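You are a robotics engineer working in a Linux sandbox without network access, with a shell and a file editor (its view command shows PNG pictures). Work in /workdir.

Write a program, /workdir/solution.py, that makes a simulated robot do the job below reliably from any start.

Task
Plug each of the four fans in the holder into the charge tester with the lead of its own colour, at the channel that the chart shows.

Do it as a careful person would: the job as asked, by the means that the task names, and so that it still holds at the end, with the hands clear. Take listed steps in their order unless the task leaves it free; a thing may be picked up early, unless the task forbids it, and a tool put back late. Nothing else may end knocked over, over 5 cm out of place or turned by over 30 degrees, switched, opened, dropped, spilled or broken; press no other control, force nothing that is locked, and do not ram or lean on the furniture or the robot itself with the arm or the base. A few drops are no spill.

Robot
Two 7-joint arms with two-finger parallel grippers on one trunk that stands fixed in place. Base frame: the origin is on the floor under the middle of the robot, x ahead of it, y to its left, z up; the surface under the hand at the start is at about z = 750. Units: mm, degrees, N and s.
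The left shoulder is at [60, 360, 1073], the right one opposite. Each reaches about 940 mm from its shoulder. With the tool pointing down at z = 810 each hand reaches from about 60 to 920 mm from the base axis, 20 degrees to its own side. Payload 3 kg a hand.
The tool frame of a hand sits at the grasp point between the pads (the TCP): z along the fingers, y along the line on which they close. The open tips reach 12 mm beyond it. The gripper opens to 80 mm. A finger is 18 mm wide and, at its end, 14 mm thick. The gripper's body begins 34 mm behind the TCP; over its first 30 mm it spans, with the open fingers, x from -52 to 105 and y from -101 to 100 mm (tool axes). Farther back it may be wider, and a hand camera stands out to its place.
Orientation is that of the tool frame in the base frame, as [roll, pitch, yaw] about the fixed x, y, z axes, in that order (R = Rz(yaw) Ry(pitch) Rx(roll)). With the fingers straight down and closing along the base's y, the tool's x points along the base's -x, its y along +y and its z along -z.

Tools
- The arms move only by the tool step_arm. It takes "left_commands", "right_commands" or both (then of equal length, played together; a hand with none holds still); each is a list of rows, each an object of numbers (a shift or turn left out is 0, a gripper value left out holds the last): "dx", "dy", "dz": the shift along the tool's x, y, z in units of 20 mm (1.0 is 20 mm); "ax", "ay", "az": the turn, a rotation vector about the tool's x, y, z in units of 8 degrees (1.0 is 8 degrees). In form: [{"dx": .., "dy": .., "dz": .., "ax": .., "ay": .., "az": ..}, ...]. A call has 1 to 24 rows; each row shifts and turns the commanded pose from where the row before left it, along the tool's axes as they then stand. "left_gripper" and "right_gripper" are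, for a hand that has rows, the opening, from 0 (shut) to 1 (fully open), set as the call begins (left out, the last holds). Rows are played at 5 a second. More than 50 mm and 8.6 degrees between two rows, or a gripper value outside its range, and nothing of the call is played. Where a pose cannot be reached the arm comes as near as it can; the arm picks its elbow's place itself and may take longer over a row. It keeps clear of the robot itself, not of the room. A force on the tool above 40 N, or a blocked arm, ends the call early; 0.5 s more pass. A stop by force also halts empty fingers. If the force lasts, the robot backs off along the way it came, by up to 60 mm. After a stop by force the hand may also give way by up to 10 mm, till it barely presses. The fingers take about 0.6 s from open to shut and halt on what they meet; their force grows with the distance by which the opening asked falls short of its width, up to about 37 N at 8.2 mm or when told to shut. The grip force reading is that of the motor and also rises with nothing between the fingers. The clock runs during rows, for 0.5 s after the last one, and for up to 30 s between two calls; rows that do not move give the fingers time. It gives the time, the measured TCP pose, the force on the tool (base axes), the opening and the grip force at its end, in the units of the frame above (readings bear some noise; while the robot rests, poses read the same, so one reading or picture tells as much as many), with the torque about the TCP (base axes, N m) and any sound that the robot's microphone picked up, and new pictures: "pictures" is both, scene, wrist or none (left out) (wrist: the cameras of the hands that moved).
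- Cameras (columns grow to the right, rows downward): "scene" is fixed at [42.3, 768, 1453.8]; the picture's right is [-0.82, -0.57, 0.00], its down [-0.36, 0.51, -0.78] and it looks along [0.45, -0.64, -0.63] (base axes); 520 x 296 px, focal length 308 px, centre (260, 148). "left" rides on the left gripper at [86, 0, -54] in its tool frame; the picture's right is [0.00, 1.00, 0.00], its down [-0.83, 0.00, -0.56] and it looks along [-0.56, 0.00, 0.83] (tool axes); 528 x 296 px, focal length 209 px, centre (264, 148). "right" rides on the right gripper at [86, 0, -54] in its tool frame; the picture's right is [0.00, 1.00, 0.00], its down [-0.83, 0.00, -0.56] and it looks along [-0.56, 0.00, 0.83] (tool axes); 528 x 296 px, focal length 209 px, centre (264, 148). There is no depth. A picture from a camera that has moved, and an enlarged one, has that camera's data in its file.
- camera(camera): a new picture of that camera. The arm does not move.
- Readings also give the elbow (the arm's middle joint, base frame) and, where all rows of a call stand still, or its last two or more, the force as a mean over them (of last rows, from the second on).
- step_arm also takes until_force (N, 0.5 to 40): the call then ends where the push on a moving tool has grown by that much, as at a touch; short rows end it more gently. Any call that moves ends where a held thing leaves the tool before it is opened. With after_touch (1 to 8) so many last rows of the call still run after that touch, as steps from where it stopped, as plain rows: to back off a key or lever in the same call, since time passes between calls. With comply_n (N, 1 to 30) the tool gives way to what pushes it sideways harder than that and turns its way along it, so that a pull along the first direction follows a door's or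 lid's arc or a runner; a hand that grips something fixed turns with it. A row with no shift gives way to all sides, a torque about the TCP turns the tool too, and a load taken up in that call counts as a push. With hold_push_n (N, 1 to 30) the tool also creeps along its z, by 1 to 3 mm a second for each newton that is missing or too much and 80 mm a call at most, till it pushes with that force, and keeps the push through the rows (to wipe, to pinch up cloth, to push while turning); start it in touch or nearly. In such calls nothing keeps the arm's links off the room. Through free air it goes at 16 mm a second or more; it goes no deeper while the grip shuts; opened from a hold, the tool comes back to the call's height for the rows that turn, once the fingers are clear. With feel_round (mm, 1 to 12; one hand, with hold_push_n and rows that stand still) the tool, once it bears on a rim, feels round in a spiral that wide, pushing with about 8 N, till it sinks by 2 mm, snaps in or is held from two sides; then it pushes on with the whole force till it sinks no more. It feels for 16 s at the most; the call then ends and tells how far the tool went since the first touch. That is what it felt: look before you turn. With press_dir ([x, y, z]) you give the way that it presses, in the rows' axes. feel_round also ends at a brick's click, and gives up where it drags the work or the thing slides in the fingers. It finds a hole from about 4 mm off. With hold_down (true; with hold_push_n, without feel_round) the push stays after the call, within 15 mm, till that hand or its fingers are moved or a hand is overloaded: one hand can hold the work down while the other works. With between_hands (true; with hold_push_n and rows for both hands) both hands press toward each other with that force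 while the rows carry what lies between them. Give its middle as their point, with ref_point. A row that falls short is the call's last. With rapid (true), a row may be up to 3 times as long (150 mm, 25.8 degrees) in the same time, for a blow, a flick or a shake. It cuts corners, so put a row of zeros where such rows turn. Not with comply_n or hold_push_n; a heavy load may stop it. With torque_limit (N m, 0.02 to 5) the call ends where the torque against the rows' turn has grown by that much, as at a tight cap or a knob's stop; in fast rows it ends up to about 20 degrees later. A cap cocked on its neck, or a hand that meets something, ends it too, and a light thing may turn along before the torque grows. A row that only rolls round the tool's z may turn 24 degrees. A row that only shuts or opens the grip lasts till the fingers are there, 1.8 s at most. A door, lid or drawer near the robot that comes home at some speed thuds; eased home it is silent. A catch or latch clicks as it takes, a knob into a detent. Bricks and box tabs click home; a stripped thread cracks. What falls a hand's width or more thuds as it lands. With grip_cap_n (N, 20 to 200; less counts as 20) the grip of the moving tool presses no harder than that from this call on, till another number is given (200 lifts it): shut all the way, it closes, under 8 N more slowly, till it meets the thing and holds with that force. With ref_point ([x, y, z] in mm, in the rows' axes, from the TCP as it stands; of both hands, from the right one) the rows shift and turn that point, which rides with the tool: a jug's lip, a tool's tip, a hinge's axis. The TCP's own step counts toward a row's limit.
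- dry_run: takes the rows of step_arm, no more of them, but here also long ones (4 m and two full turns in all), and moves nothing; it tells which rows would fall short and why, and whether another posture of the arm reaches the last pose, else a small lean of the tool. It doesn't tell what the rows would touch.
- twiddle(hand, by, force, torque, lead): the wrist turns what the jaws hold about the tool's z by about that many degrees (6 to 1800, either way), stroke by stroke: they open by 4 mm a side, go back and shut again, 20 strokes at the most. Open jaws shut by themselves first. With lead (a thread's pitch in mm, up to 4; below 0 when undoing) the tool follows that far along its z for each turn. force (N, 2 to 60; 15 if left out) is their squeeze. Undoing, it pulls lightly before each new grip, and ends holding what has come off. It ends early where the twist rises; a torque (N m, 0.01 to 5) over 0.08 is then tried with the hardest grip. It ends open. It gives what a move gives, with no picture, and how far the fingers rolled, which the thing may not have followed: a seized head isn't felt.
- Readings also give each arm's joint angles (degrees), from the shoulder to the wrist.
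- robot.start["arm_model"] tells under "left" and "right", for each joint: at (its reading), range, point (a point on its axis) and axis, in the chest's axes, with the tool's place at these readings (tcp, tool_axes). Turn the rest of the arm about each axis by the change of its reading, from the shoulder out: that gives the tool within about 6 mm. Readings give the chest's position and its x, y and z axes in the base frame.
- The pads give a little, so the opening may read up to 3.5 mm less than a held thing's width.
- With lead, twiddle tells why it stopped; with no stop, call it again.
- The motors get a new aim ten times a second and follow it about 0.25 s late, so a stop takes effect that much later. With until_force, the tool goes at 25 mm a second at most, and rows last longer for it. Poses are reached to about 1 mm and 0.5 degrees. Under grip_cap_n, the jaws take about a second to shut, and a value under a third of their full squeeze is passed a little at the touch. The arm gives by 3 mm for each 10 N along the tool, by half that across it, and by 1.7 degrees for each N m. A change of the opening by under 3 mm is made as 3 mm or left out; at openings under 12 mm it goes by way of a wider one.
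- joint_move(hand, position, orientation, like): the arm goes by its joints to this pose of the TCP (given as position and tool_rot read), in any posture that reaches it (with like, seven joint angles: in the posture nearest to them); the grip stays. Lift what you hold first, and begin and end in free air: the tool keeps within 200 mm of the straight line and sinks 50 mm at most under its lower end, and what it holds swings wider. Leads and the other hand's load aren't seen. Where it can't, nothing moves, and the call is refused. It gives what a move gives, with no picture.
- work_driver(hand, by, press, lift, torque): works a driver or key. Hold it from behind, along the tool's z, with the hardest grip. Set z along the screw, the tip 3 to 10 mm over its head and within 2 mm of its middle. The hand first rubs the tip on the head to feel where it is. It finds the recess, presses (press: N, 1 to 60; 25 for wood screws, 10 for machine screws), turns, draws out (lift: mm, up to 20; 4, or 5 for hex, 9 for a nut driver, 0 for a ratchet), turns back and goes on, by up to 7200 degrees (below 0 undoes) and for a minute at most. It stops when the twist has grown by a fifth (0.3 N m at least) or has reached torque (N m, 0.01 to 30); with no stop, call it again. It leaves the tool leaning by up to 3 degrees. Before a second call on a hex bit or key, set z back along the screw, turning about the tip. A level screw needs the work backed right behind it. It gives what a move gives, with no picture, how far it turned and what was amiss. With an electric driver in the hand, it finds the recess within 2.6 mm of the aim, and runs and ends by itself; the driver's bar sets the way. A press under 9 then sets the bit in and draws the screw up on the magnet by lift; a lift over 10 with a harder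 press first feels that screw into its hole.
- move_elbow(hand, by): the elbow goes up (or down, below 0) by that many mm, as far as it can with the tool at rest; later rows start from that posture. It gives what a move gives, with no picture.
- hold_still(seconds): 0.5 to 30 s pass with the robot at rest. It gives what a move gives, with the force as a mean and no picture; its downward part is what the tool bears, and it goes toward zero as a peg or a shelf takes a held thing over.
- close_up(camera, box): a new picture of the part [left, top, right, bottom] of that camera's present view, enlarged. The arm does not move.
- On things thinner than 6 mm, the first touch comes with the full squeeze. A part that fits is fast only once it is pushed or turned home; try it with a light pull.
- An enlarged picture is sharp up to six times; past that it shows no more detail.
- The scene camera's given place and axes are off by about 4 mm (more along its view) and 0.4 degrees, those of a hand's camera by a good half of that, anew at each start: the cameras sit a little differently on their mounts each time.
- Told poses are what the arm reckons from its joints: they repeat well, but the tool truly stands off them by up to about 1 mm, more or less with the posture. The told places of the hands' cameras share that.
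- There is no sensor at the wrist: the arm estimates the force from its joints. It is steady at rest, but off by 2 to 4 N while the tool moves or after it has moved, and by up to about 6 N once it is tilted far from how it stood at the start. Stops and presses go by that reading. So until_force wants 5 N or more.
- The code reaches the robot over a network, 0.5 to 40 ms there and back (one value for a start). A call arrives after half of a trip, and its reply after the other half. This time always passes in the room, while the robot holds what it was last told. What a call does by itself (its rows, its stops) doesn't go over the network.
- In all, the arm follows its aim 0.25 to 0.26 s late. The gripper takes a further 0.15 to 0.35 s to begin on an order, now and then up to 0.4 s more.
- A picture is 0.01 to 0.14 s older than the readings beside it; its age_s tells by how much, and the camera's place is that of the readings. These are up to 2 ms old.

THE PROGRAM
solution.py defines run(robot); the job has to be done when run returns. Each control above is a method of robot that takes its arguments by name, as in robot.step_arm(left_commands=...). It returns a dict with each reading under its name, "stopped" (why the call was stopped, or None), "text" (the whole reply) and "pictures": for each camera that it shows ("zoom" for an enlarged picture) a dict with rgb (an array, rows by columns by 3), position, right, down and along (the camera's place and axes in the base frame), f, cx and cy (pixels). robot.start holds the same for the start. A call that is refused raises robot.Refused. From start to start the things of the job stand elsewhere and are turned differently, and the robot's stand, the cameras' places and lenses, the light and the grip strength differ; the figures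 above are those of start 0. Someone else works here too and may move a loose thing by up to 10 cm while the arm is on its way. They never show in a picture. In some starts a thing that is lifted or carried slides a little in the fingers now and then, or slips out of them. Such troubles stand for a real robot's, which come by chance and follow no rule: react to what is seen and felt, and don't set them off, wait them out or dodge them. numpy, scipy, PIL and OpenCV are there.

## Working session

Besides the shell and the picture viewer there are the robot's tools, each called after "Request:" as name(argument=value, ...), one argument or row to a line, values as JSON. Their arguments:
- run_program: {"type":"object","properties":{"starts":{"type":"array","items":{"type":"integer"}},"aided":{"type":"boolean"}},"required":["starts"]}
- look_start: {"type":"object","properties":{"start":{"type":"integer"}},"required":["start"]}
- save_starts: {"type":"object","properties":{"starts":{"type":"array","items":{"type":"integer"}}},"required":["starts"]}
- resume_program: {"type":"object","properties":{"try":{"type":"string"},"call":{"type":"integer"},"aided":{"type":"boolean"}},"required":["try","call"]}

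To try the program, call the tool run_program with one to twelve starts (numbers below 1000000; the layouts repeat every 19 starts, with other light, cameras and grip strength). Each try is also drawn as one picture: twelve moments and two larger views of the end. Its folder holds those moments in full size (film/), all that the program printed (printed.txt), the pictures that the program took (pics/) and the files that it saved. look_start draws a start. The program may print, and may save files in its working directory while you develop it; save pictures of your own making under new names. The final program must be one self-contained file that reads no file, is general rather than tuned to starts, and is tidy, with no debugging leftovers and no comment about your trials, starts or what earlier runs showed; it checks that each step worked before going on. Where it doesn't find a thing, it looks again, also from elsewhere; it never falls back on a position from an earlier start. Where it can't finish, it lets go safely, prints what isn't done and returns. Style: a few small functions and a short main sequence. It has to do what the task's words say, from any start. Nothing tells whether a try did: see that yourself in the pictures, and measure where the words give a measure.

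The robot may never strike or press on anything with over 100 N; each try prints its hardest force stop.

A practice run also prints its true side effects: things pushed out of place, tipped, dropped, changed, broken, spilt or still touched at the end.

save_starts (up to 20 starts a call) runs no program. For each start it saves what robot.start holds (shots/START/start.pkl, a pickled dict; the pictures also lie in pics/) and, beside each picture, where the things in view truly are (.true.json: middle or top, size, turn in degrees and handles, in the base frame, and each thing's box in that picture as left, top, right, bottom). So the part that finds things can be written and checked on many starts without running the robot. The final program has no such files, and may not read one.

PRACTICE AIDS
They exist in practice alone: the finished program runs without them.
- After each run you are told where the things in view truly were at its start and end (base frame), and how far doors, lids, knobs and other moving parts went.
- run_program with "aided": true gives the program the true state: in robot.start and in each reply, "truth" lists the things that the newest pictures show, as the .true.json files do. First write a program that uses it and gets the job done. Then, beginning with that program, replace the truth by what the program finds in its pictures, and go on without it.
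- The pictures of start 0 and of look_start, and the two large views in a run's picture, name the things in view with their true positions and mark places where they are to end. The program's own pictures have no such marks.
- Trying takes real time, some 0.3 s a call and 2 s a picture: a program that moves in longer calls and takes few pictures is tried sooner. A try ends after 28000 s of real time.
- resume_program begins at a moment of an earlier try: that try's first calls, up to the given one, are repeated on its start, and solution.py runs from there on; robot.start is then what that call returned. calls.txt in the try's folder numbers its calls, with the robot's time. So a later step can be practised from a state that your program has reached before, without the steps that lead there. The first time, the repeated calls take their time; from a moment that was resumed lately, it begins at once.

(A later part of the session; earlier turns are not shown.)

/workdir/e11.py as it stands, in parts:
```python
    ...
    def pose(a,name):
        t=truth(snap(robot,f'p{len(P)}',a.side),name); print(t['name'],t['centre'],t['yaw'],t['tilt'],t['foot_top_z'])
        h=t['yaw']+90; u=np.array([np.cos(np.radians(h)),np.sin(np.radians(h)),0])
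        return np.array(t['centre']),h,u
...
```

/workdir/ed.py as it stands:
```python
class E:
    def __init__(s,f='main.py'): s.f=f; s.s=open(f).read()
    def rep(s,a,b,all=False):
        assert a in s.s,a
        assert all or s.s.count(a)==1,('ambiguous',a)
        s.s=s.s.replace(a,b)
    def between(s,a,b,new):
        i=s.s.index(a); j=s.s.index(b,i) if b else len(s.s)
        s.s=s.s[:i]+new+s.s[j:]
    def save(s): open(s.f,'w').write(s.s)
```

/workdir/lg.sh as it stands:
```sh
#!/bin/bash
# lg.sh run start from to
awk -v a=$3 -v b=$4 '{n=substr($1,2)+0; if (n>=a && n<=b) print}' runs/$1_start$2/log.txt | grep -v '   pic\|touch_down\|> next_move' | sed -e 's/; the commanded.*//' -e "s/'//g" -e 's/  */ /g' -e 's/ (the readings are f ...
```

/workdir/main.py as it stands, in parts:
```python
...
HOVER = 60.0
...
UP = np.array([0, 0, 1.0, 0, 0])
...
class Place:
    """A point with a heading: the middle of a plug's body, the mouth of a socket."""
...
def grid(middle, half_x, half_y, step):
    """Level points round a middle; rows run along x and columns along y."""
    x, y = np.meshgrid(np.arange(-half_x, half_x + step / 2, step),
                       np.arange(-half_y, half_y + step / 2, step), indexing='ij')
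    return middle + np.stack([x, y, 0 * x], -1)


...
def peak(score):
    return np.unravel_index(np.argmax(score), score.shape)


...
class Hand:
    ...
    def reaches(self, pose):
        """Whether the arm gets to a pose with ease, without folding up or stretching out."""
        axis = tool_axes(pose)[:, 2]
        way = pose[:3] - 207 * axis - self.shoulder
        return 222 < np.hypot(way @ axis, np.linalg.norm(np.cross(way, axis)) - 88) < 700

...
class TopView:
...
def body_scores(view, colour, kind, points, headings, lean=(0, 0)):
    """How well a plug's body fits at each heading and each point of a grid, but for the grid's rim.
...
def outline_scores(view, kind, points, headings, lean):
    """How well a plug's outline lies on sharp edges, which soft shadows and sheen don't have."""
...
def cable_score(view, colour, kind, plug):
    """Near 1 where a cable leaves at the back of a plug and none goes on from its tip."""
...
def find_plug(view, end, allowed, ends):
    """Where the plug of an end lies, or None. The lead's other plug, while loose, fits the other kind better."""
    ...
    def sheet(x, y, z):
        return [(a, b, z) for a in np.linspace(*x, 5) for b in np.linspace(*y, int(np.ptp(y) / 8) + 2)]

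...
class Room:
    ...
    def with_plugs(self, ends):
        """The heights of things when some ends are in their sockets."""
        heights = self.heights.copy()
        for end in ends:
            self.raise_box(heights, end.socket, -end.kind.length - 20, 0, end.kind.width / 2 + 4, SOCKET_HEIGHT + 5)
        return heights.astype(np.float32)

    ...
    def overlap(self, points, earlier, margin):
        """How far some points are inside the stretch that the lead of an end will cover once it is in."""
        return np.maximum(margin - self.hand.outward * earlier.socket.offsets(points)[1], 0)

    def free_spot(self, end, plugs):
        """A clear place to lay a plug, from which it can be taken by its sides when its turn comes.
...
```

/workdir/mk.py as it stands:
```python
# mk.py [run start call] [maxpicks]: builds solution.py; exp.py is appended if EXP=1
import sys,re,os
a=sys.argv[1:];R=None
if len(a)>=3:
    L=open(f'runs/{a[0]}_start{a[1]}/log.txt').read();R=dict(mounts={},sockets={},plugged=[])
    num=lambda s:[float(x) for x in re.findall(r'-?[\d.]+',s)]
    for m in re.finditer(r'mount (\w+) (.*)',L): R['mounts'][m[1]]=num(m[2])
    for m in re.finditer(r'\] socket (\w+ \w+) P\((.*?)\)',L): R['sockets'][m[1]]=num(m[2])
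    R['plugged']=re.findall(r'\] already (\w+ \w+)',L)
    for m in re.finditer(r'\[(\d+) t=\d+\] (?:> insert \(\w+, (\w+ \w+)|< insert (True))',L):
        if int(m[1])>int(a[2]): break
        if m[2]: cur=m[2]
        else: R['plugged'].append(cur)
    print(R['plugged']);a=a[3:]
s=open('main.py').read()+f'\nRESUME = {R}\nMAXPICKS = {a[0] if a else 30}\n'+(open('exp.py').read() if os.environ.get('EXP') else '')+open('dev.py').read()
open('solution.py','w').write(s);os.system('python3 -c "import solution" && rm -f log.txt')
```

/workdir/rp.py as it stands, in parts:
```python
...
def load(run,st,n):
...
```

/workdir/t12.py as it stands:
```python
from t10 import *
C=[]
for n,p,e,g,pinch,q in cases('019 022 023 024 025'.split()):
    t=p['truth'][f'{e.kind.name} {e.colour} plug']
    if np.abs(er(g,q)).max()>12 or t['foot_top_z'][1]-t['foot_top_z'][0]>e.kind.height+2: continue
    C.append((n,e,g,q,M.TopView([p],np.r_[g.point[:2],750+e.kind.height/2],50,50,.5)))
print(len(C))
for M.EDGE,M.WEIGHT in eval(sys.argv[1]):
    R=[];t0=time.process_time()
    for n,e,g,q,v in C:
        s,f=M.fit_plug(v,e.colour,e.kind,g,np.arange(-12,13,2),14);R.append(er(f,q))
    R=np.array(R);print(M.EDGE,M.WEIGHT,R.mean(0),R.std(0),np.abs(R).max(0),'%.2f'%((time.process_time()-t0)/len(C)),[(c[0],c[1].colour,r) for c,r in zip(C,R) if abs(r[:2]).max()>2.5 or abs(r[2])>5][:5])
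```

```bash
cd /workdir && python3 - <<'E'
import pickle,numpy as np,collections
np.set_printoptions(precision=2,suppress=True,linewidth=200)
R=pickle.load(open('/workdir/tmp/F.pkl','rb'))
G=collections.defaultdict(list)
for r in R: G[r[0]].append(r)
for w in ([.7,0,0,.3],[.5,0,.25,.25],[.4,0,.4,.2],[0,.4,.4,.2],[0,.35,.5,.15],[0,.3,.6,.1]):
    m=[];tr=[]
    for k,g in G.items():
        t=[np.dot(r[3],w) for r in g if r[2] and not r[1]];f=[np.dot(r[3],w) for r in g if not r[2] and not r[1]]
        if t: tr.append(max(t));m.append(max(t)-max(f+[0]))
    print(w,len(m),np.sort(m)[:14],np.sort(tr)[[0,2,5,10,20,40]])
w=[0,.4,.4,.2]
for k,g in G.items():
    t=[np.dot(r[3],w) for r in g if r[2] and not r[1]];f=[np.dot(r[3],w) for r in g if not r[2] and not r[1]]
    if not t or max(t)-max(f+[0])<.1 or max(t)<.66: print(k,[(int(r[2]),np.array(r[3])) for r in g if r[1] or np.dot(r[3],w)>.6])
E
```

```text
[0.7, 0, 0, 0.3] 586 [-0.51 -0.09 -0.07 -0.02 -0.02 -0.01 -0.   -0.    0.    0.    0.    0.    0.    0.  ] [0.42 0.45 0.57 0.61 0.62 0.77]
[0.5, 0, 0.25, 0.25] 586 [-0.47 -0.05 -0.05 -0.    0.02  0.02  0.02  0.02  0.02  0.02  0.02  0.03  0.03  0.03] [0.48 0.51 0.61 0.62 0.65 0.82]
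[0.4, 0, 0.4, 0.2] 586 [-0.41 -0.02 -0.    0.02  0.03  0.03  0.03  0.03  0.03  0.03  0.03  0.05  0.05  0.05] [0.53 0.55 0.64 0.65 0.67 0.85]
[0, 0.4, 0.4, 0.2] 586 [-0.41 -0.02  0.01  0.03  0.03  0.03  0.03  0.03  0.03  0.03  0.03  0.03  0.04  0.04] [0.5  0.54 0.62 0.63 0.67 0.82]
[0, 0.35, 0.5, 0.15] 586 [-0.34 -0.    0.02  0.04  0.04  0.04  0.04  0.04  0.04  0.04  0.05  0.05  0.05  0.05] [0.54 0.59 0.66 0.67 0.69 0.83]
[0, 0.3, 0.6, 0.1] 586 [-0.28  0.02  0.02  0.02  0.04  0.05  0.05  0.05  0.05  0.05  0.05  0.05  0.06  0.06] [0.59 0.64 0.69 0.7  0.72 0.82]
019:1:142 wide black [(1, array([0.19, 0.19, 0.37, 0.97], dtype=float32))]
019:1:147 wide black [(1, array([0.19, 0.19, 0.37, 0.92], dtype=float32))]
019:1:152 wide black [(1, array([0.19, 0.19, 0.36, 0.98], dtype=float32))]
019:1:158 wide black [(0, array([0.61, 0.59, 0.74, 0.85], dtype=float32)), (1, array([0.19, 0.19, 0.37, 0.89], dtype=float32))]
019:1:162 wide black [(1, array([0.19, 0.19, 0.38, 0.89], dtype=float32))]
019:1:166 wide black [(1, array([0.19, 0.19, 0.38, 0.89], dtype=float32))]
019:10:89 small pink [(1, array([0.79, 0.76, 0.9 , 1.  ], dtype=float32))]
019:10:115 small pink [(1, array([0.97, 0.91, 0.99, 1.  ], dtype=float32))]
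019:10:119 small pink [(1, array([0.97, 0.95, 0.94, 1.  ], dtype=float32))]
019:10:123 small pink [(1, array([0.97, 0.91, 0.99, 1.  ], dtype=float32))]
019:10:127 small pink [(1, array([0.97, 0.92, 1.  , 1.  ], dtype=float32))]
019:10:131 small pink [(1, array([0.95, 0.92, 0.98, 1.  ], dtype=float32))]
019:10:135 small pink [(1, array([0.97, 0.91, 1.  , 1.  ], dtype=float32))]
019:10:139 small pink [(1, array([0.94, 0.94, 0.99, 1.  ], dtype=float32))]
019:10:143 small pink [(1, array([0.95, 0.93, 0.99, 1.  ], dtype=float32))]
019:10:147 small pink [(1, array([0.94, 0.92, 1.  , 1.  ], dtype=float32))]
019:10:151 small pink [(1, array([0.95, 0.93, 0.99, 1.  ], dtype=float32))]
019:10:155 small pink [(1, array([0.95, 0.93, 1.  , 1.  ], dtype=float32))]
019:14:100 small pink [(0, array([0.  , 0.  , 0.01, 0.  ], dtype=float32))]
019:14:170 small pink [(1, array([0.39, 0.34, 0.76, 0.  ], dtype=float32))]
019:14:190 small pink [(1, array([0.  , 0.  , 0.31, 0.  ], dtype=float32))]
019:14:209 small pink [(1, array([0.  , 0.  , 0.28, 0.  ], dtype=float32))]
019:14:245 small white [(1, array([0.98, 0.98, 0.94, 1.  ], dtype=float32))]
019:14:245 small pink [(0, array([0., 0., 0., 0.], dtype=float32))]
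019:14:264 small pink [(0, array([0., 0., 0., 0.], dtype=float32))]
019:14:283 small pink [(1, array([0.  , 0.  , 0.02, 0.  ], dtype=float32))]
019:14:319 small pink [(1, array([0.05, 0.03, 0.62, 0.  ], dtype=float32))]
019:14:353 small pink [(0, array([0., 0., 0., 0.], dtype=float32))]
019:14:387 small pink [(0, array([0., 0., 0., 0.], dtype=float32))]
019:14:407 small white [(1, array([0.98, 0.96, 0.99, 1.  ], dtype=float32))]
019:14:407 small pink [(1, array([0., 0., 0., 0.], dtype=float32))]
019:14:407 small purple [(1, array([0.98, 0.98, 0.99, 1.  ], dtype=float32))]
019:14:427 small pink [(0, array([0., 0., 0., 0.], dtype=float32))]
019:14:427 small purple [(1, array([0.99, 0.98, 0.99, 1.  ], dtype=float32))]
019:14:432 small pink [(0, array([0., 0., 0., 0.], dtype=float32))]
019:14:432 small purple [(1, array([0.97, 0.97, 0.99, 1.  ], dtype=float32))]
019:14:452 small white [(1, array([0.98, 0.97, 0.97, 1.  ], dtype=float32))]
019:14:452 small pink [(1, array([0., 0., 0., 0.], dtype=float32))]
019:14:487 small white [(1, array([0.97, 0.94, 0.96, 1.  ], dtype=float32))]
019:14:487 small pink [(0, array([0., 0., 0., 0.], dtype=float32))]
019:14:487 small purple [(1, array([0.98, 0.97, 0.81, 1.  ], dtype=float32))]
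019:14:491 small white [(1, array([0.96, 0.94, 0.98, 1.  ], dtype=float32))]
019:14:491 small pink [(0, array([0., 0., 0., 0.], dtype=float32))]
019:14:491 small purple [(1, array([0.97, 0.97, 0.82, 1.  ], dtype=float32))]
019:14:558 wide pink [(1, array([0.6 , 0.51, 0.71, 0.  ], dtype=float32))]
019:14:563 wide pink [(1, array([0.65, 0.6 , 0.72, 0.  ], dtype=float32))]
019:14:568 wide pink [(1, array([0.82, 0.74, 0.81, 0.  ], dtype=float32)), (1, array([0.82, 0.74, 0.81, 0.  ], dtype=float32)), (1, array([0.82, 0.78, 0.73, 0.  ], dtype=float32))]
019:14:568 wide black [(0, array([0.71, 0.67, 0.67, 0.89], dtype=float32)), (1, array([0.65, 0.57, 0.95, 1.  ], dtype=float32)), (0, array([0.69, 0.63, 0.73, 0.86], dtype=float32)), (1, array([0.63, 0.54, 0.98, 1.  ], dtype=float32))]
019:14:574 wide pink [(1, array([0.87, 0.79, 0.79, 0.  ], dtype=float32)), (1, array([0.87, 0.79, 0.79, 0.  ], dtype=float32)), (1, array([0.87, 0.77, 0.79, 0.  ], dtype=float32))]
019:14:580 wide pink [(1, array([0.87, 0.84, 0.73, 0.  ], dtype=float32)), (1, array([0.87, 0.84, 0.73, 0.  ], dtype=float32)), (1, array([0.87, 0.85, 0.71, 0.  ], dtype=float32))]
019:14:586 wide pink [(1, array([0.87, 0.86, 0.72, 0.  ], dtype=float32)), (1, array([0.87, 0.86, 0.72, 0.  ], dtype=float32)), (1, array([0.87, 0.77, 0.8 , 0.  ], dtype=float32))]
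019:14:591 wide pink [(1, array([0.87, 0.79, 0.8 , 0.  ], dtype=float32)), (1, array([0.87, 0.79, 0.8 , 0.  ], dtype=float32)), (1, array([0.87, 0.77, 0.8 , 0.  ], dtype=float32))]
019:14:597 wide pink [(1, array([0.87, 0.86, 0.73, 0.  ], dtype=float32)), (1, array([0.87, 0.86, 0.73, 0.  ], dtype=float32)), (1, array([0.87, 0.85, 0.72, 0.  ], dtype=float32))]
019:14:603 wide pink [(0, array([0.88, 0.85, 0.65, 0.  ], dtype=float32)), (1, array([0.88, 0.85, 0.73, 0.  ], dtype=float32)), (1, array([0.88, 0.85, 0.73, 0.  ], dtype=float32)), (1, array([0.87, 0.85, 0.7 , 0.  ], dtype=float32))]
019:14:609 wide pink [(0, array([0.87, 0.84, 0.66, 0.  ], dtype=float32)), (1, array([0.87, 0.79, 0.81, 0.  ], dtype=float32)), (1, array([0.87, 0.79, 0.81, 0.  ], dtype=float32)), (1, array([0.87, 0.77, 0.81, 0.  ], dtype=float32))]
019:14:614 wide pink [(0, array([0.88, 0.85, 0.65, 0.  ], dtype=float32)), (1, array([0.88, 0.79, 0.79, 0.  ], dtype=float32)), (1, array([0.88, 0.79, 0.79, 0.  ], dtype=float32)), (1, array([0.87, 0.77, 0.79, 0.  ], dtype=float32))]
019:14:620 wide pink [(1, array([0.88, 0.86, 0.74, 0.  ], dtype=float32)), (1, array([0.88, 0.86, 0.74, 0.  ], dtype=float32)), (1, array([0.87, 0.85, 0.73, 0.  ], dtype=float32))]
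019:14:626 wide pink [(0, array([0.88, 0.85, 0.65, 0.  ], dtype=float32)), (1, array([0.88, 0.85, 0.74, 0.  ], dtype=float32)), (1, array([0.88, 0.85, 0.74, 0.  ], dtype=float32)), (1, array([0.87, 0.85, 0.71, 0.  ], dtype=float32))]
019:14:632 wide pink [(1, array([0.87, 0.78, 0.8 , 0.  ], dtype=float32)), (1, array([0.87, 0.78, 0.8 , 0.  ], dtype=float32)), (1, array([0.86, 0.77, 0.8 , 0.  ], dtype=float32))]
019:14:638 wide pink [(1, array([0.87, 0.79, 0.79, 0.  ], dtype=float32)), (1, array([0.87, 0.79, 0.79, 0.  ], dtype=float32)), (1, array([0.87, 0.77, 0.79, 0.  ], dtype=float32))]
019:14:644 wide pink [(0, array([0.87, 0.85, 0.65, 0.  ], dtype=float32)), (1, array([0.87, 0.79, 0.81, 0.  ], dtype=float32)), (1, array([0.87, 0.79, 0.81, 0.  ], dtype=float32)), (1, array([0.87, 0.77, 0.81, 0.  ], dtype=float32))]
019:14:650 wide pink [(0, array([0.88, 0.84, 0.66, 0.  ], dtype=float32)), (1, array([0.88, 0.84, 0.74, 0.  ], dtype=float32)), (1, array([0.88, 0.84, 0.74, 0.  ], dtype=float32)), (1, array([0.87, 0.85, 0.72, 0.  ], dtype=float32))]
019:4:128 small pink [(0, array([0.06, 0.  , 0.43, 0.42], dtype=float32))]
019:4:134 small pink [(0, array([0.  , 0.  , 0.52, 0.  ], dtype=float32))]
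019:4:139 small pink [(1, array([0.07, 0.04, 0.61, 0.  ], dtype=float32))]
019:4:144 small pink [(1, array([0.64, 0.54, 0.8 , 0.  ], dtype=float32))]
019:4:149 small pink [(0, array([0.93, 0.91, 0.71, 0.  ], dtype=float32)), (1, array([0.93, 0.92, 0.9 , 0.  ], dtype=float32)), (1, array([0.93, 0.92, 0.9 , 0.  ], dtype=float32)), (1, array([0.94, 0.91, 0.92, 0.  ], dtype=float32))]
019:4:158 small pink [(1, array([ 0.17, -0.  ,  0.53,  0.88], dtype=float32))]
019:4:190 small white [(0, array([0.58, 0.54, 0.52, 1.  ], dtype=float32)), (1, array([0.64, 0.61, 0.87, 1.  ], dtype=float32))]
019:4:194 small white [(0, array([0.58, 0.55, 0.52, 1.  ], dtype=float32)), (1, array([0.59, 0.57, 0.83, 1.  ], dtype=float32))]
019:4:198 small white [(0, array([0.58, 0.54, 0.52, 1.  ], dtype=float32)), (0, array([0.56, 0.46, 0.66, 1.  ], dtype=float32)), (1, array([0.56, 0.53, 0.81, 1.  ], dtype=float32))]
019:4:250 wide black [(1, array([0.56, 0.55, 0.41, 0.  ], dtype=float32))]
019:4:254 wide black [(0, array([0.57, 0.52, 0.42, 0.  ], dtype=float32))]
019:4:258 wide black [(0, array([0.57, 0.52, 0.43, 0.  ], dtype=float32))]
022:4:45 small black [(0, array([0.76, 0.74, 0.88, 0.02], dtype=float32)), (1, array([0.75, 0.75, 0.96, 1.  ], dtype=float32))]
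022:4:433 wide purple [(0, array([0.97, 0.96, 0.99, 0.87], dtype=float32)), (0, array([ 0.97,  0.95,  0.82, -0.8 ], dtype=float32))]
025:10:380 wide black [(0, array([0.67, 0.58, 0.63, 0.94], dtype=float32)), (1, array([0.85, 0.8 , 0.86, 0.53], dtype=float32)), (1, array([0.85, 0.8 , 0.84, 0.55], dtype=float32))]
025:10:412 wide black [(0, array([0.57, 0.49, 0.63, 0.96], dtype=float32)), (1, array([0.67, 0.66, 0.71, 0.68], dtype=float32)), (0, array([0.63, 0.57, 0.78, 0.35], dtype=float32)), (1, array([0.8 , 0.79, 0.67, 0.62], dtype=float32))]
025:10:417 wide black [(0, array([0.62, 0.52, 0.55, 1.  ], dtype=float32)), (1, array([0.71, 0.69, 0.89, 0.46], dtype=float32))]
025:10:484 wide black [(0, array([0.53, 0.44, 0.69, 1.  ], dtype=float32)), (1, array([0.81, 0.8 , 0.67, 0.64], dtype=float32))]
025:10:489 wide black [(0, array([0.61, 0.56, 0.63, 0.95], dtype=float32)), (0, array([0.57, 0.56, 0.77, 0.47], dtype=float32)), (1, array([0.7 , 0.69, 0.85, 0.64], dtype=float32))]
025:10:559 wide black [(0, array([0.54, 0.46, 0.63, 1.  ], dtype=float32)), (0, array([0.66, 0.54, 0.81, 0.47], dtype=float32)), (1, array([0.82, 0.8 , 0.66, 0.74], dtype=float32))]
025:10:564 wide black [(0, array([0.62, 0.53, 0.53, 1.  ], dtype=float32)), (0, array([0.47, 0.45, 0.75, 0.72], dtype=float32)), (1, array([0.71, 0.71, 0.87, 0.53], dtype=float32))]
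025:7:313 wide black [(1, array([0.86, 0.82, 0.99, 0.09], dtype=float32))]
025:7:339 wide black [(0, array([0.67, 0.66, 0.88, 0.2 ], dtype=float32)), (1, array([0.7 , 0.7 , 0.9 , 0.04], dtype=float32))]
025:7:358 wide black [(1, array([0.74, 0.66, 0.93, 0.11], dtype=float32))]
025:7:397 wide black [(1, array([0.65, 0.57, 0.87, 0.07], dtype=float32))]
025:7:423 wide black [(1, array([0.67, 0.58, 0.91, 0.09], dtype=float32))]
025:7:453 wide black [(1, array([0.66, 0.64, 0.76, 0.52], dtype=float32)), (1, array([0.67, 0.61, 0.91, 0.04], dtype=float32))]
```

```bash
cd /workdir && python3 - <<'E'
from ed import E
e=E()
e.between('''    scores = body_scores(view, colour, kind, points, headings, tuple(lean.round()))''','''def fit_either_way''','''    scores = (0.35 * body_scores(view, colour, kind, points, headings, lean)
              + 0.5 * outline_scores(view, kind, points, headings, lean))
    best, row, column = peak(scores)
    plug = Place(grid(near, reach, reach, view.step)[row, column], headings[best])
    return scores.max() + 0.15 * cable_score(view, colour, kind, plug), plug


''')
e.rep('''    lean = (kind.height / 2 - 1) * (near - view.camera)[:2] / (view.camera - near)[2]
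''','''    lean = tuple(np.round((kind.height / 2 - 1) * (near - view.camera)[:2] / (view.camera - near)[2]))
''')
e.rep('[:3] if score > 0.4]','[:4] if score > 0.35]')
e.rep('return plug if score > 0.55 else None','return plug if score > 0.62 else None')
e.rep('    if score < 0.5:\n        end.decoys','    if score < 0.58:\n        end.decoys')
e.save()
E
python3 t12.py "[(0,0)]"; python3 rp.py 019:10:115 019:14:245 019:14:407
```

```text
132
0 0 [-0.7 -0.   0.2] [1.  0.7 1.2] [3.5 2.  4. ] 0.48 [('022_start1:51l', 'black', array([-3.5, -1.1,  2. ])), ('025_start0:265r', 'purple', array([-2.8, -0.6, -1. ])), ('025_start10:75l', 'black', array([-2.7, -0.3,  1. ]))]
019:10:115 white (array([485., 325.]), np.int64(79)) (array([485.5, 325.8]), 81.0) 0.97
019:10:115 pink None (array([319.1, 264.8]), 92.0) 0.96
019:10:115 purple (array([467., 254.]), np.int64(82)) (array([466.5, 253.8]), 82.0) 0.95
019:14:245 white None (array([447.3, 483.8]), 77.0) 0.97
019:14:245 pink None (array([301.9, 368.8]), 88.0) 0.00
019:14:245 purple (array([399., 507.]), np.int64(98)) (array([398.5, 508.8]), 98.0) 0.99
019:14:407 white None (array([381.8, 484.8]), 86.0) 0.98
019:14:407 pink None (array([300.5, 367.8]), 82.0) 0.00
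019:14:407 purple None (array([342.6, 516.8]), 100.0) 0.99
```

View /workdir/tmp/s.png

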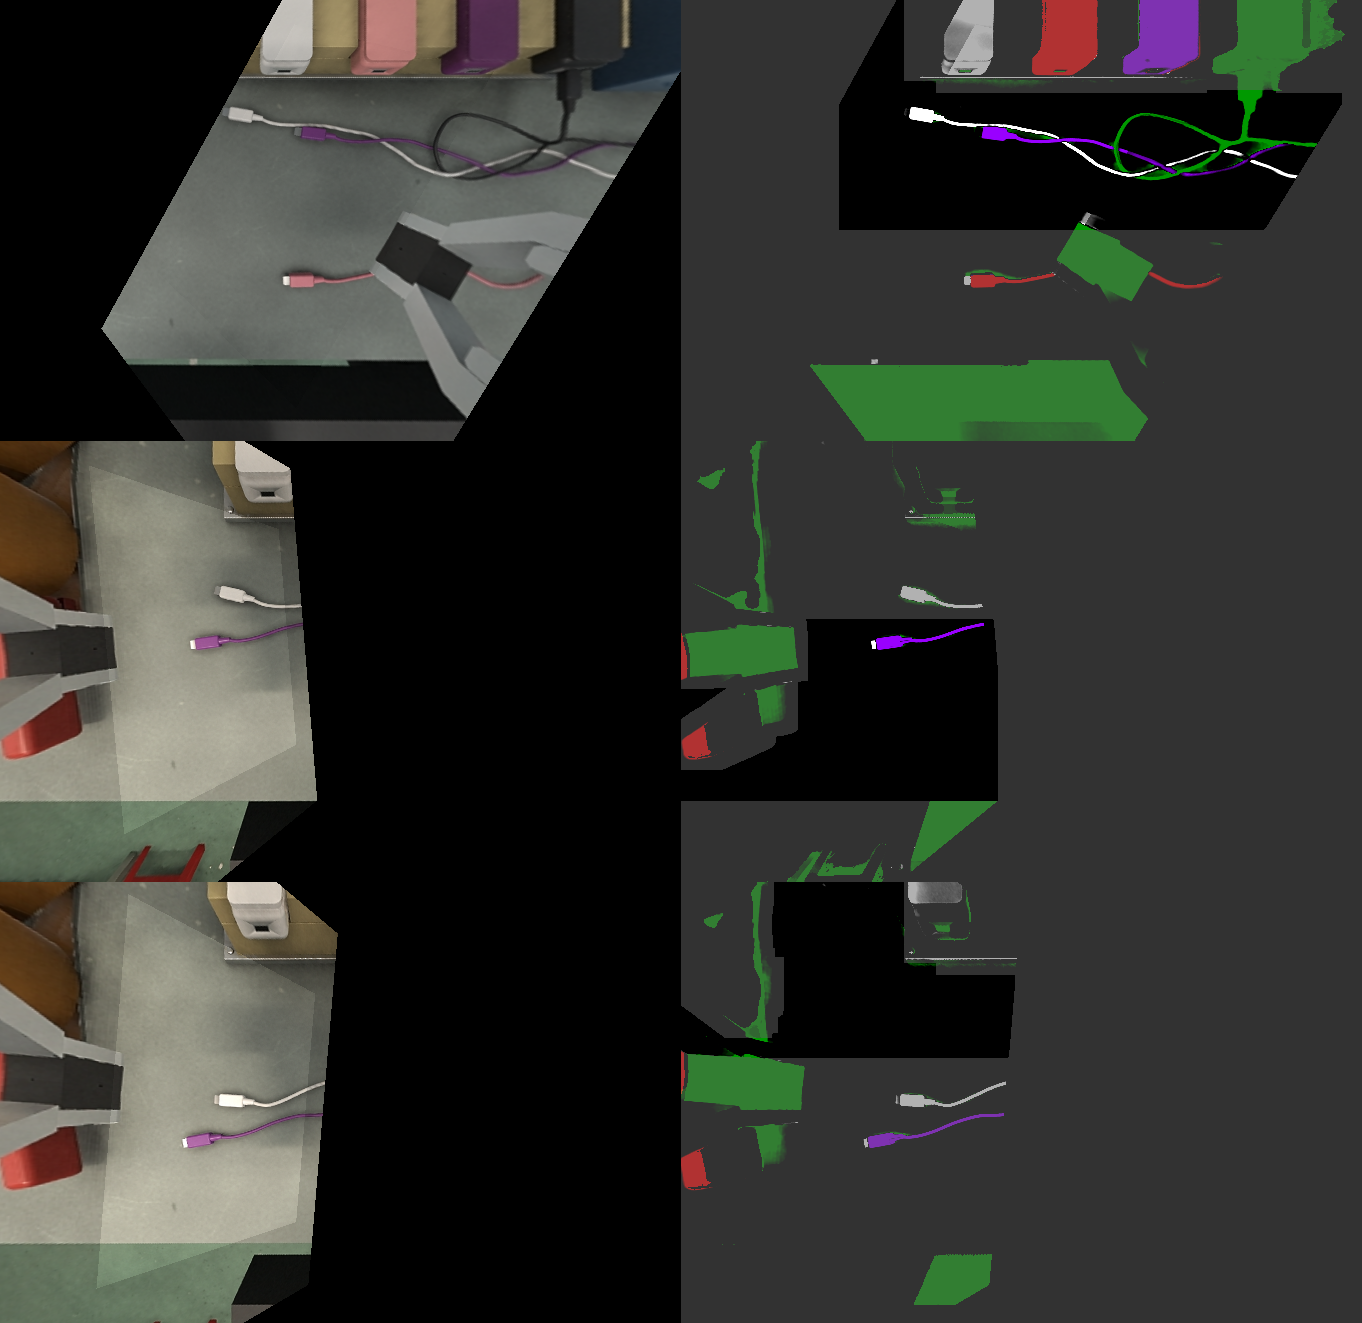

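```bash
cd /workdir && python3 - <<'E'
from ed import E
e=E()
e.rep('''    return np.array(sum(fingers, body + sheet((-52, -18), (-17, 17), -45) + sheet((18, 100), (-45, 45), -49)))
''','''    wrist = [sheet((-54, -18), (-17, 17), z) for z in range(-45, -120, -10)]
    camera = sheet((18, 100), (-45, 45), -49)
    return np.array(sum(fingers + wrist, body + camera))
''')
e.rep('''                awkward = abs(pose[3]) > 90 if pinch else turn != 0
                cost = abs(tilt) + 2 * abs(skew) + 40 * awkward + 100 * (not self.hand.reaches(pose + HOVER * UP))
''','''                cost = abs(tilt) + 2 * abs(skew) + 40 * grasp.awkward(plug)
                cost += 100 * (not self.hand.reaches(pose + HOVER * UP))
''')
e.rep('''    turn: float
    tilt: float
''','''    turn: float
    tilt: float

    def awkward(self, plug):
        """Whether the hand has to face back toward the robot, now or at the socket."""
        return abs(plug.heading + self.turn) > 90 if self.pinch else self.turn != 0
''')
e.between('def next_move(','''        for pinch in (False, True):
            grasp = room.grasp_for''','''def in_the_way(room, plugs, end):
    """Whether a plug has to be moved before the ones ahead of it go in, or else be buried or walled in by them."""
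    plug, earlier = plugs[end], list(plugs)[:list(plugs).index(end)]
    if not earlier or end.moves >= 2:
        return False
    heights = room.with_plugs(earlier)
    grasps = room.grasps(plug, end, heights, False) + room.grasps(plug, end, heights, True)
    return room.overlap(plug.point, earlier[0], 35) > 0 or all(grasp.pinch and grasp.awkward(plug) for grasp in grasps)


def next_move(room, plugs):
    """What is best done next: an end, the grasp for it and whether it is only to be laid elsewhere."""
    options, now = [], room.with_plugs([])
    for rank, (end, plug) in enumerate(plugs.items()):
        urgent = in_the_way(room, plugs, end)
''')
e.rep("(-6 if in_the_way else 3 * rank), end, grasp, pinch or in_the_way))","(-6 if urgent else 3 * rank), end, grasp, pinch or urgent))")
e.rep('''    def with_plugs(self, ends):
        """The heights of things when some ends are in their sockets."""
        heights = self.heights.copy()
        for end in ends:
''','''    def with_plugs(self, more):
        """The heights of things when some more ends are in their sockets."""
        heights = self.heights.copy()
        for end in [end for end in self.ends if end.plugged] + more:
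''')
e.rep("self.with_plugs(e for e in self.ends if e.plugged or e in earlier)","self.with_plugs(earlier)")
e.save()
E
cat t7.py; cat > t14.py <<'E'
# first moves at given surveys
from rp import *
for a in sys.argv[1:]:
    run,st,n=a.split(':');room,mine,T,pics=load(run,st,int(n));h=room.hand
    mine.sort(key=lambda e:e.socket.point[1]*h.outward)
    plugs={e:p for e in mine if (p:=M.find_plug(room.view,e,room.table,room.ends))}
    for e,p in plugs.items():
        H0=room.with_plugs([])
        print('  ',e.colour,p.point[:2],p.heading,M.in_the_way(room,plugs,e),[(g.turn,g.tilt) for g in room.grasps(p,e,H0,False)[:3]],[(g.turn,g.tilt) for g in room.grasps(p,e,H0,True)[:5]])
    m=M.next_move(room,plugs);print(a,m and (m[0].colour,m[1:],room.free_spot(m[0],plugs).point))
E
grep -h 'pic ' runs/025_start10/log.txt | awk '{print $4}' | tr '\n' ' '
```

```text
# tones of plug bodies over all surveys
from rp import *
from rp import _c
import re
def surveys(runs):
    for r in runs:
        for d in sorted(glob.glob(f'runs/{r}_*')):
            st=d.split('start')[1]
            for m in re.finditer(r'pic (\d+)[lr] \[104  30',open(d+'/log.txt').read()): yield r,st,int(m[1])
if __name__=='__main__':
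  out={c:[] for c in COL};floor=[]
  for r,st,n in surveys(['019','022']):
    P=_c.get((r,st)) or pickle.load(open(f'runs/{r}_start{st}/P.pkl','rb'));_c.clear();_c[r,st]=P
    k='l' if f'{n}l' in P else 'r';p=fl(P[f'{n}{k}']);T=p['truth']
    for kind in (M.SMALL,M.WIDE):
      for c in COL:
        t=T.get(f'{kind.name} {c} plug')
        if not t or t['foot_top_z'][1]>760: continue
        q=tp(T,M.End(c,kind,None,None))
        if not M.shows(p,M.grid(q.point,25,25,25)).all(): continue
        body=M.middling(M.sample(p,q.at(*np.mgrid[-6:7,-2:3],3)));ref=M.middling(M.sample(p,M.grid(q.point,24,24,2)))
        out[c].append(np.r_[M.tone(body,ref),body.max(),ref.mean()])
  np.set_printoptions(precision=2)
  for c in COL:
    a=np.array(out[c]);print(c,len(a));print(np.percentile(a,[0,5,50,95,100],axis=0))
  a=np.array(out['pink']);print(a[np.argsort(a[:,1])[:14]])
2l 4r 7r 9r 12r 15r 18r 20r 22r 25l 27l 29l 32l 34l 36l 40l 41l 48l 66l 67l 75l 89l 99l 100l 106l 118l 129l 130l 134l 150l 151l 156l 170l 180l 181l 184l 202l 203l 207l 221l 233r 234r 241r 260r 261r 269r 284r 295r 296r 302r 320r 321r 328r 342r 352r 353r 361r 362r 368r 379r 380r 384r 397r 406r 407r 411r 412r 416r 417r 420r 421r 479r 480r 483r 484r 488r 489r 493r 494r 553r 554r 558r 559r 563r 564r 567r 568r 
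```

```bash
cd /workdir && python3 t14.py 025:10:41 025:10:234 025:10:296 025:7:313 025:4:270 2>&1 | tail -40; grep -h 'pic .*104' runs/025_start4/log.txt | awk '{print $4}' | tr '\n' ' '
```

```text
   black [445. 310.] 90 False [] [(-90, 15), (-90, 25), (-98, 15), (-82, 15), (-98, 25)]
   purple [467. 252.] 78 False [] [(-90, 15), (-90, 25), (-98, 15), (-82, 15), (-98, 25)]
   pink [320. 265.] 90 False [(0, 25), (-180, -25), (0, 0)] [(-90, -15), (-90, -25), (-98, -15), (-82, -15), (-90, -35)]
   white [485. 322.] 79 False [] [(-90, 15), (-90, 25), (-98, 15), (-82, 15), (-98, 25)]
025:10:41 ('black', (Grasp(pinch=True, turn=-90, tilt=15), True), array([368., 278., 754.]))
   purple [ 445. -262.] -94 False [] [(90, 15), (90, 25), (82, 15), (98, 15), (82, 25)]
   white [ 423. -184.] -94 False [] [(90, -15), (90, 15), (90, 25), (82, -15), (82, 15)]
   black [ 482. -198.] -79 True [] [(270, -35), (270, -45), (262, -35), (262, -45), (278, -45)]
   pink [ 332. -234.] -90 False [(0, 6), (0, 15), (0, 25)] [(90, -15), (90, -25), (82, -15), (98, -15), (90, -35)]
025:10:234 ('black', (Grasp(pinch=True, turn=270, tilt=-35), True), array([ 368., -196.,  754.]))
   white [ 423. -184.] -94 False [] [(90, -15), (90, 15), (90, 25), (82, -15), (82, 15)]
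   black [ 482. -198.] -75 True [] [(270, -35), (270, -45), (262, -35), (262, -45), (254, -35)]
   pink [ 333. -234.] -90 False [(0, 6), (0, 15), (0, 25)] [(90, -15), (90, -25), (82, -15), (98, -15), (90, -35)]
025:10:296 ('black', (Grasp(pinch=True, turn=270, tilt=-35), True), array([ 368., -196.,  754.]))
   purple [427. -77.] -56 False [(0, 25), (180, -25)] [(90, 15), (90, 25), (82, 15), (98, 15), (82, 25)]
   white [442. -50.] -75 False [] [(90, 15), (90, 25), (82, 15), (98, 15), (82, 25)]
   black [374. -90.] -82 False [(0, 6), (0, 15), (0, 25)] [(90, -15), (90, 15), (90, -25), (90, 25), (82, -15)]
   pink [ 364. -134.] -86 False [(0, 6), (0, 15), (0, 25)] [(90, -15), (90, 15), (90, -25), (90, 25), (82, -15)]
025:7:313 ('purple', (Grasp(pinch=True, turn=90, tilt=15), True), array([328., -80., 754.]))
Traceback (most recent call last):
  File "/workdir/t14.py", line 4, in <module>
    run,st,n=a.split(':');room,mine,T,pics=load(run,st,int(n));h=room.hand
                                           ~~~~^^^^^^^^^^^^^^^
  File "/workdir/rp.py", line 9, in load
    pics=[P[f'{n-1}{k}'],P[f'{n}{k}']];T=pics[1]['truth'];T0=[p['truth'] for p in P.values() if 'white test fan' in p['truth']][0];ends=mkends(T0)
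          ~^^^^^^^^^^^^^
KeyError: '269r'
42l 85l 114l 152l 182l 212l 239l 268r 283r 310r 343r 376r 410r 437r 471r 501r 
```

```bash
cd /workdir && W=120 ./lg.sh 025 10 227 233; python3 mk.py
```

```text
[227 t=367] . s l 8 [500.2 290.1 807. ] [-180. -1. 179.] w 10.8 F [-24.4 -2.7 4.8] q [-98 -43 115 140 67 43 -38] {hold_p
[227 t=367] HEARD [heard: snap]
[228 t=370] . s l 7 [500. 290.3 807.1] [-180. -1. 179.] w 20.1 F [ 0.1 -0.2 -0.8] q [-98 -43 115 140 67 43 -38] {left_gr
[229 t=372] . s l 6 [494.2 290.7 851.5] [-180. -1. 179.] w 20.1 F [ 1.5 -0.3 -2. ] q [-88 -39 104 144 61 45 -33] 
[229 t=372] < insert True
[230 t=376] . j l 0 [ 480. 480.2 1099.7] [-180. -0. -180.] w 20.1 F [ 2.8 0.7 -0.2] q [ 6 -22 -20 136 -8 65 -9] {hand: l
[230 t=376] < plug_in None
[230 t=376] > plug_in (right, wide, (small white, wide white, small pink, wide pink, small purple, wide purple, small bl
[231 t=380] . j r 0 [ 429.4 -200.1 1001.2] [-180. -28. 180.] w 80.0 F [-1.5 -0.8 -0.7] q [-64 -25 79 130 27 86 -2] {hand
[232 t=381] . s r 3 [ 428.8 -200.5 1001.7] [180. -28. 180.] w 0.0 F [-1.5 -1.4 0.4] q [-64 -24 79 130 28 86 -2] {right_g
```

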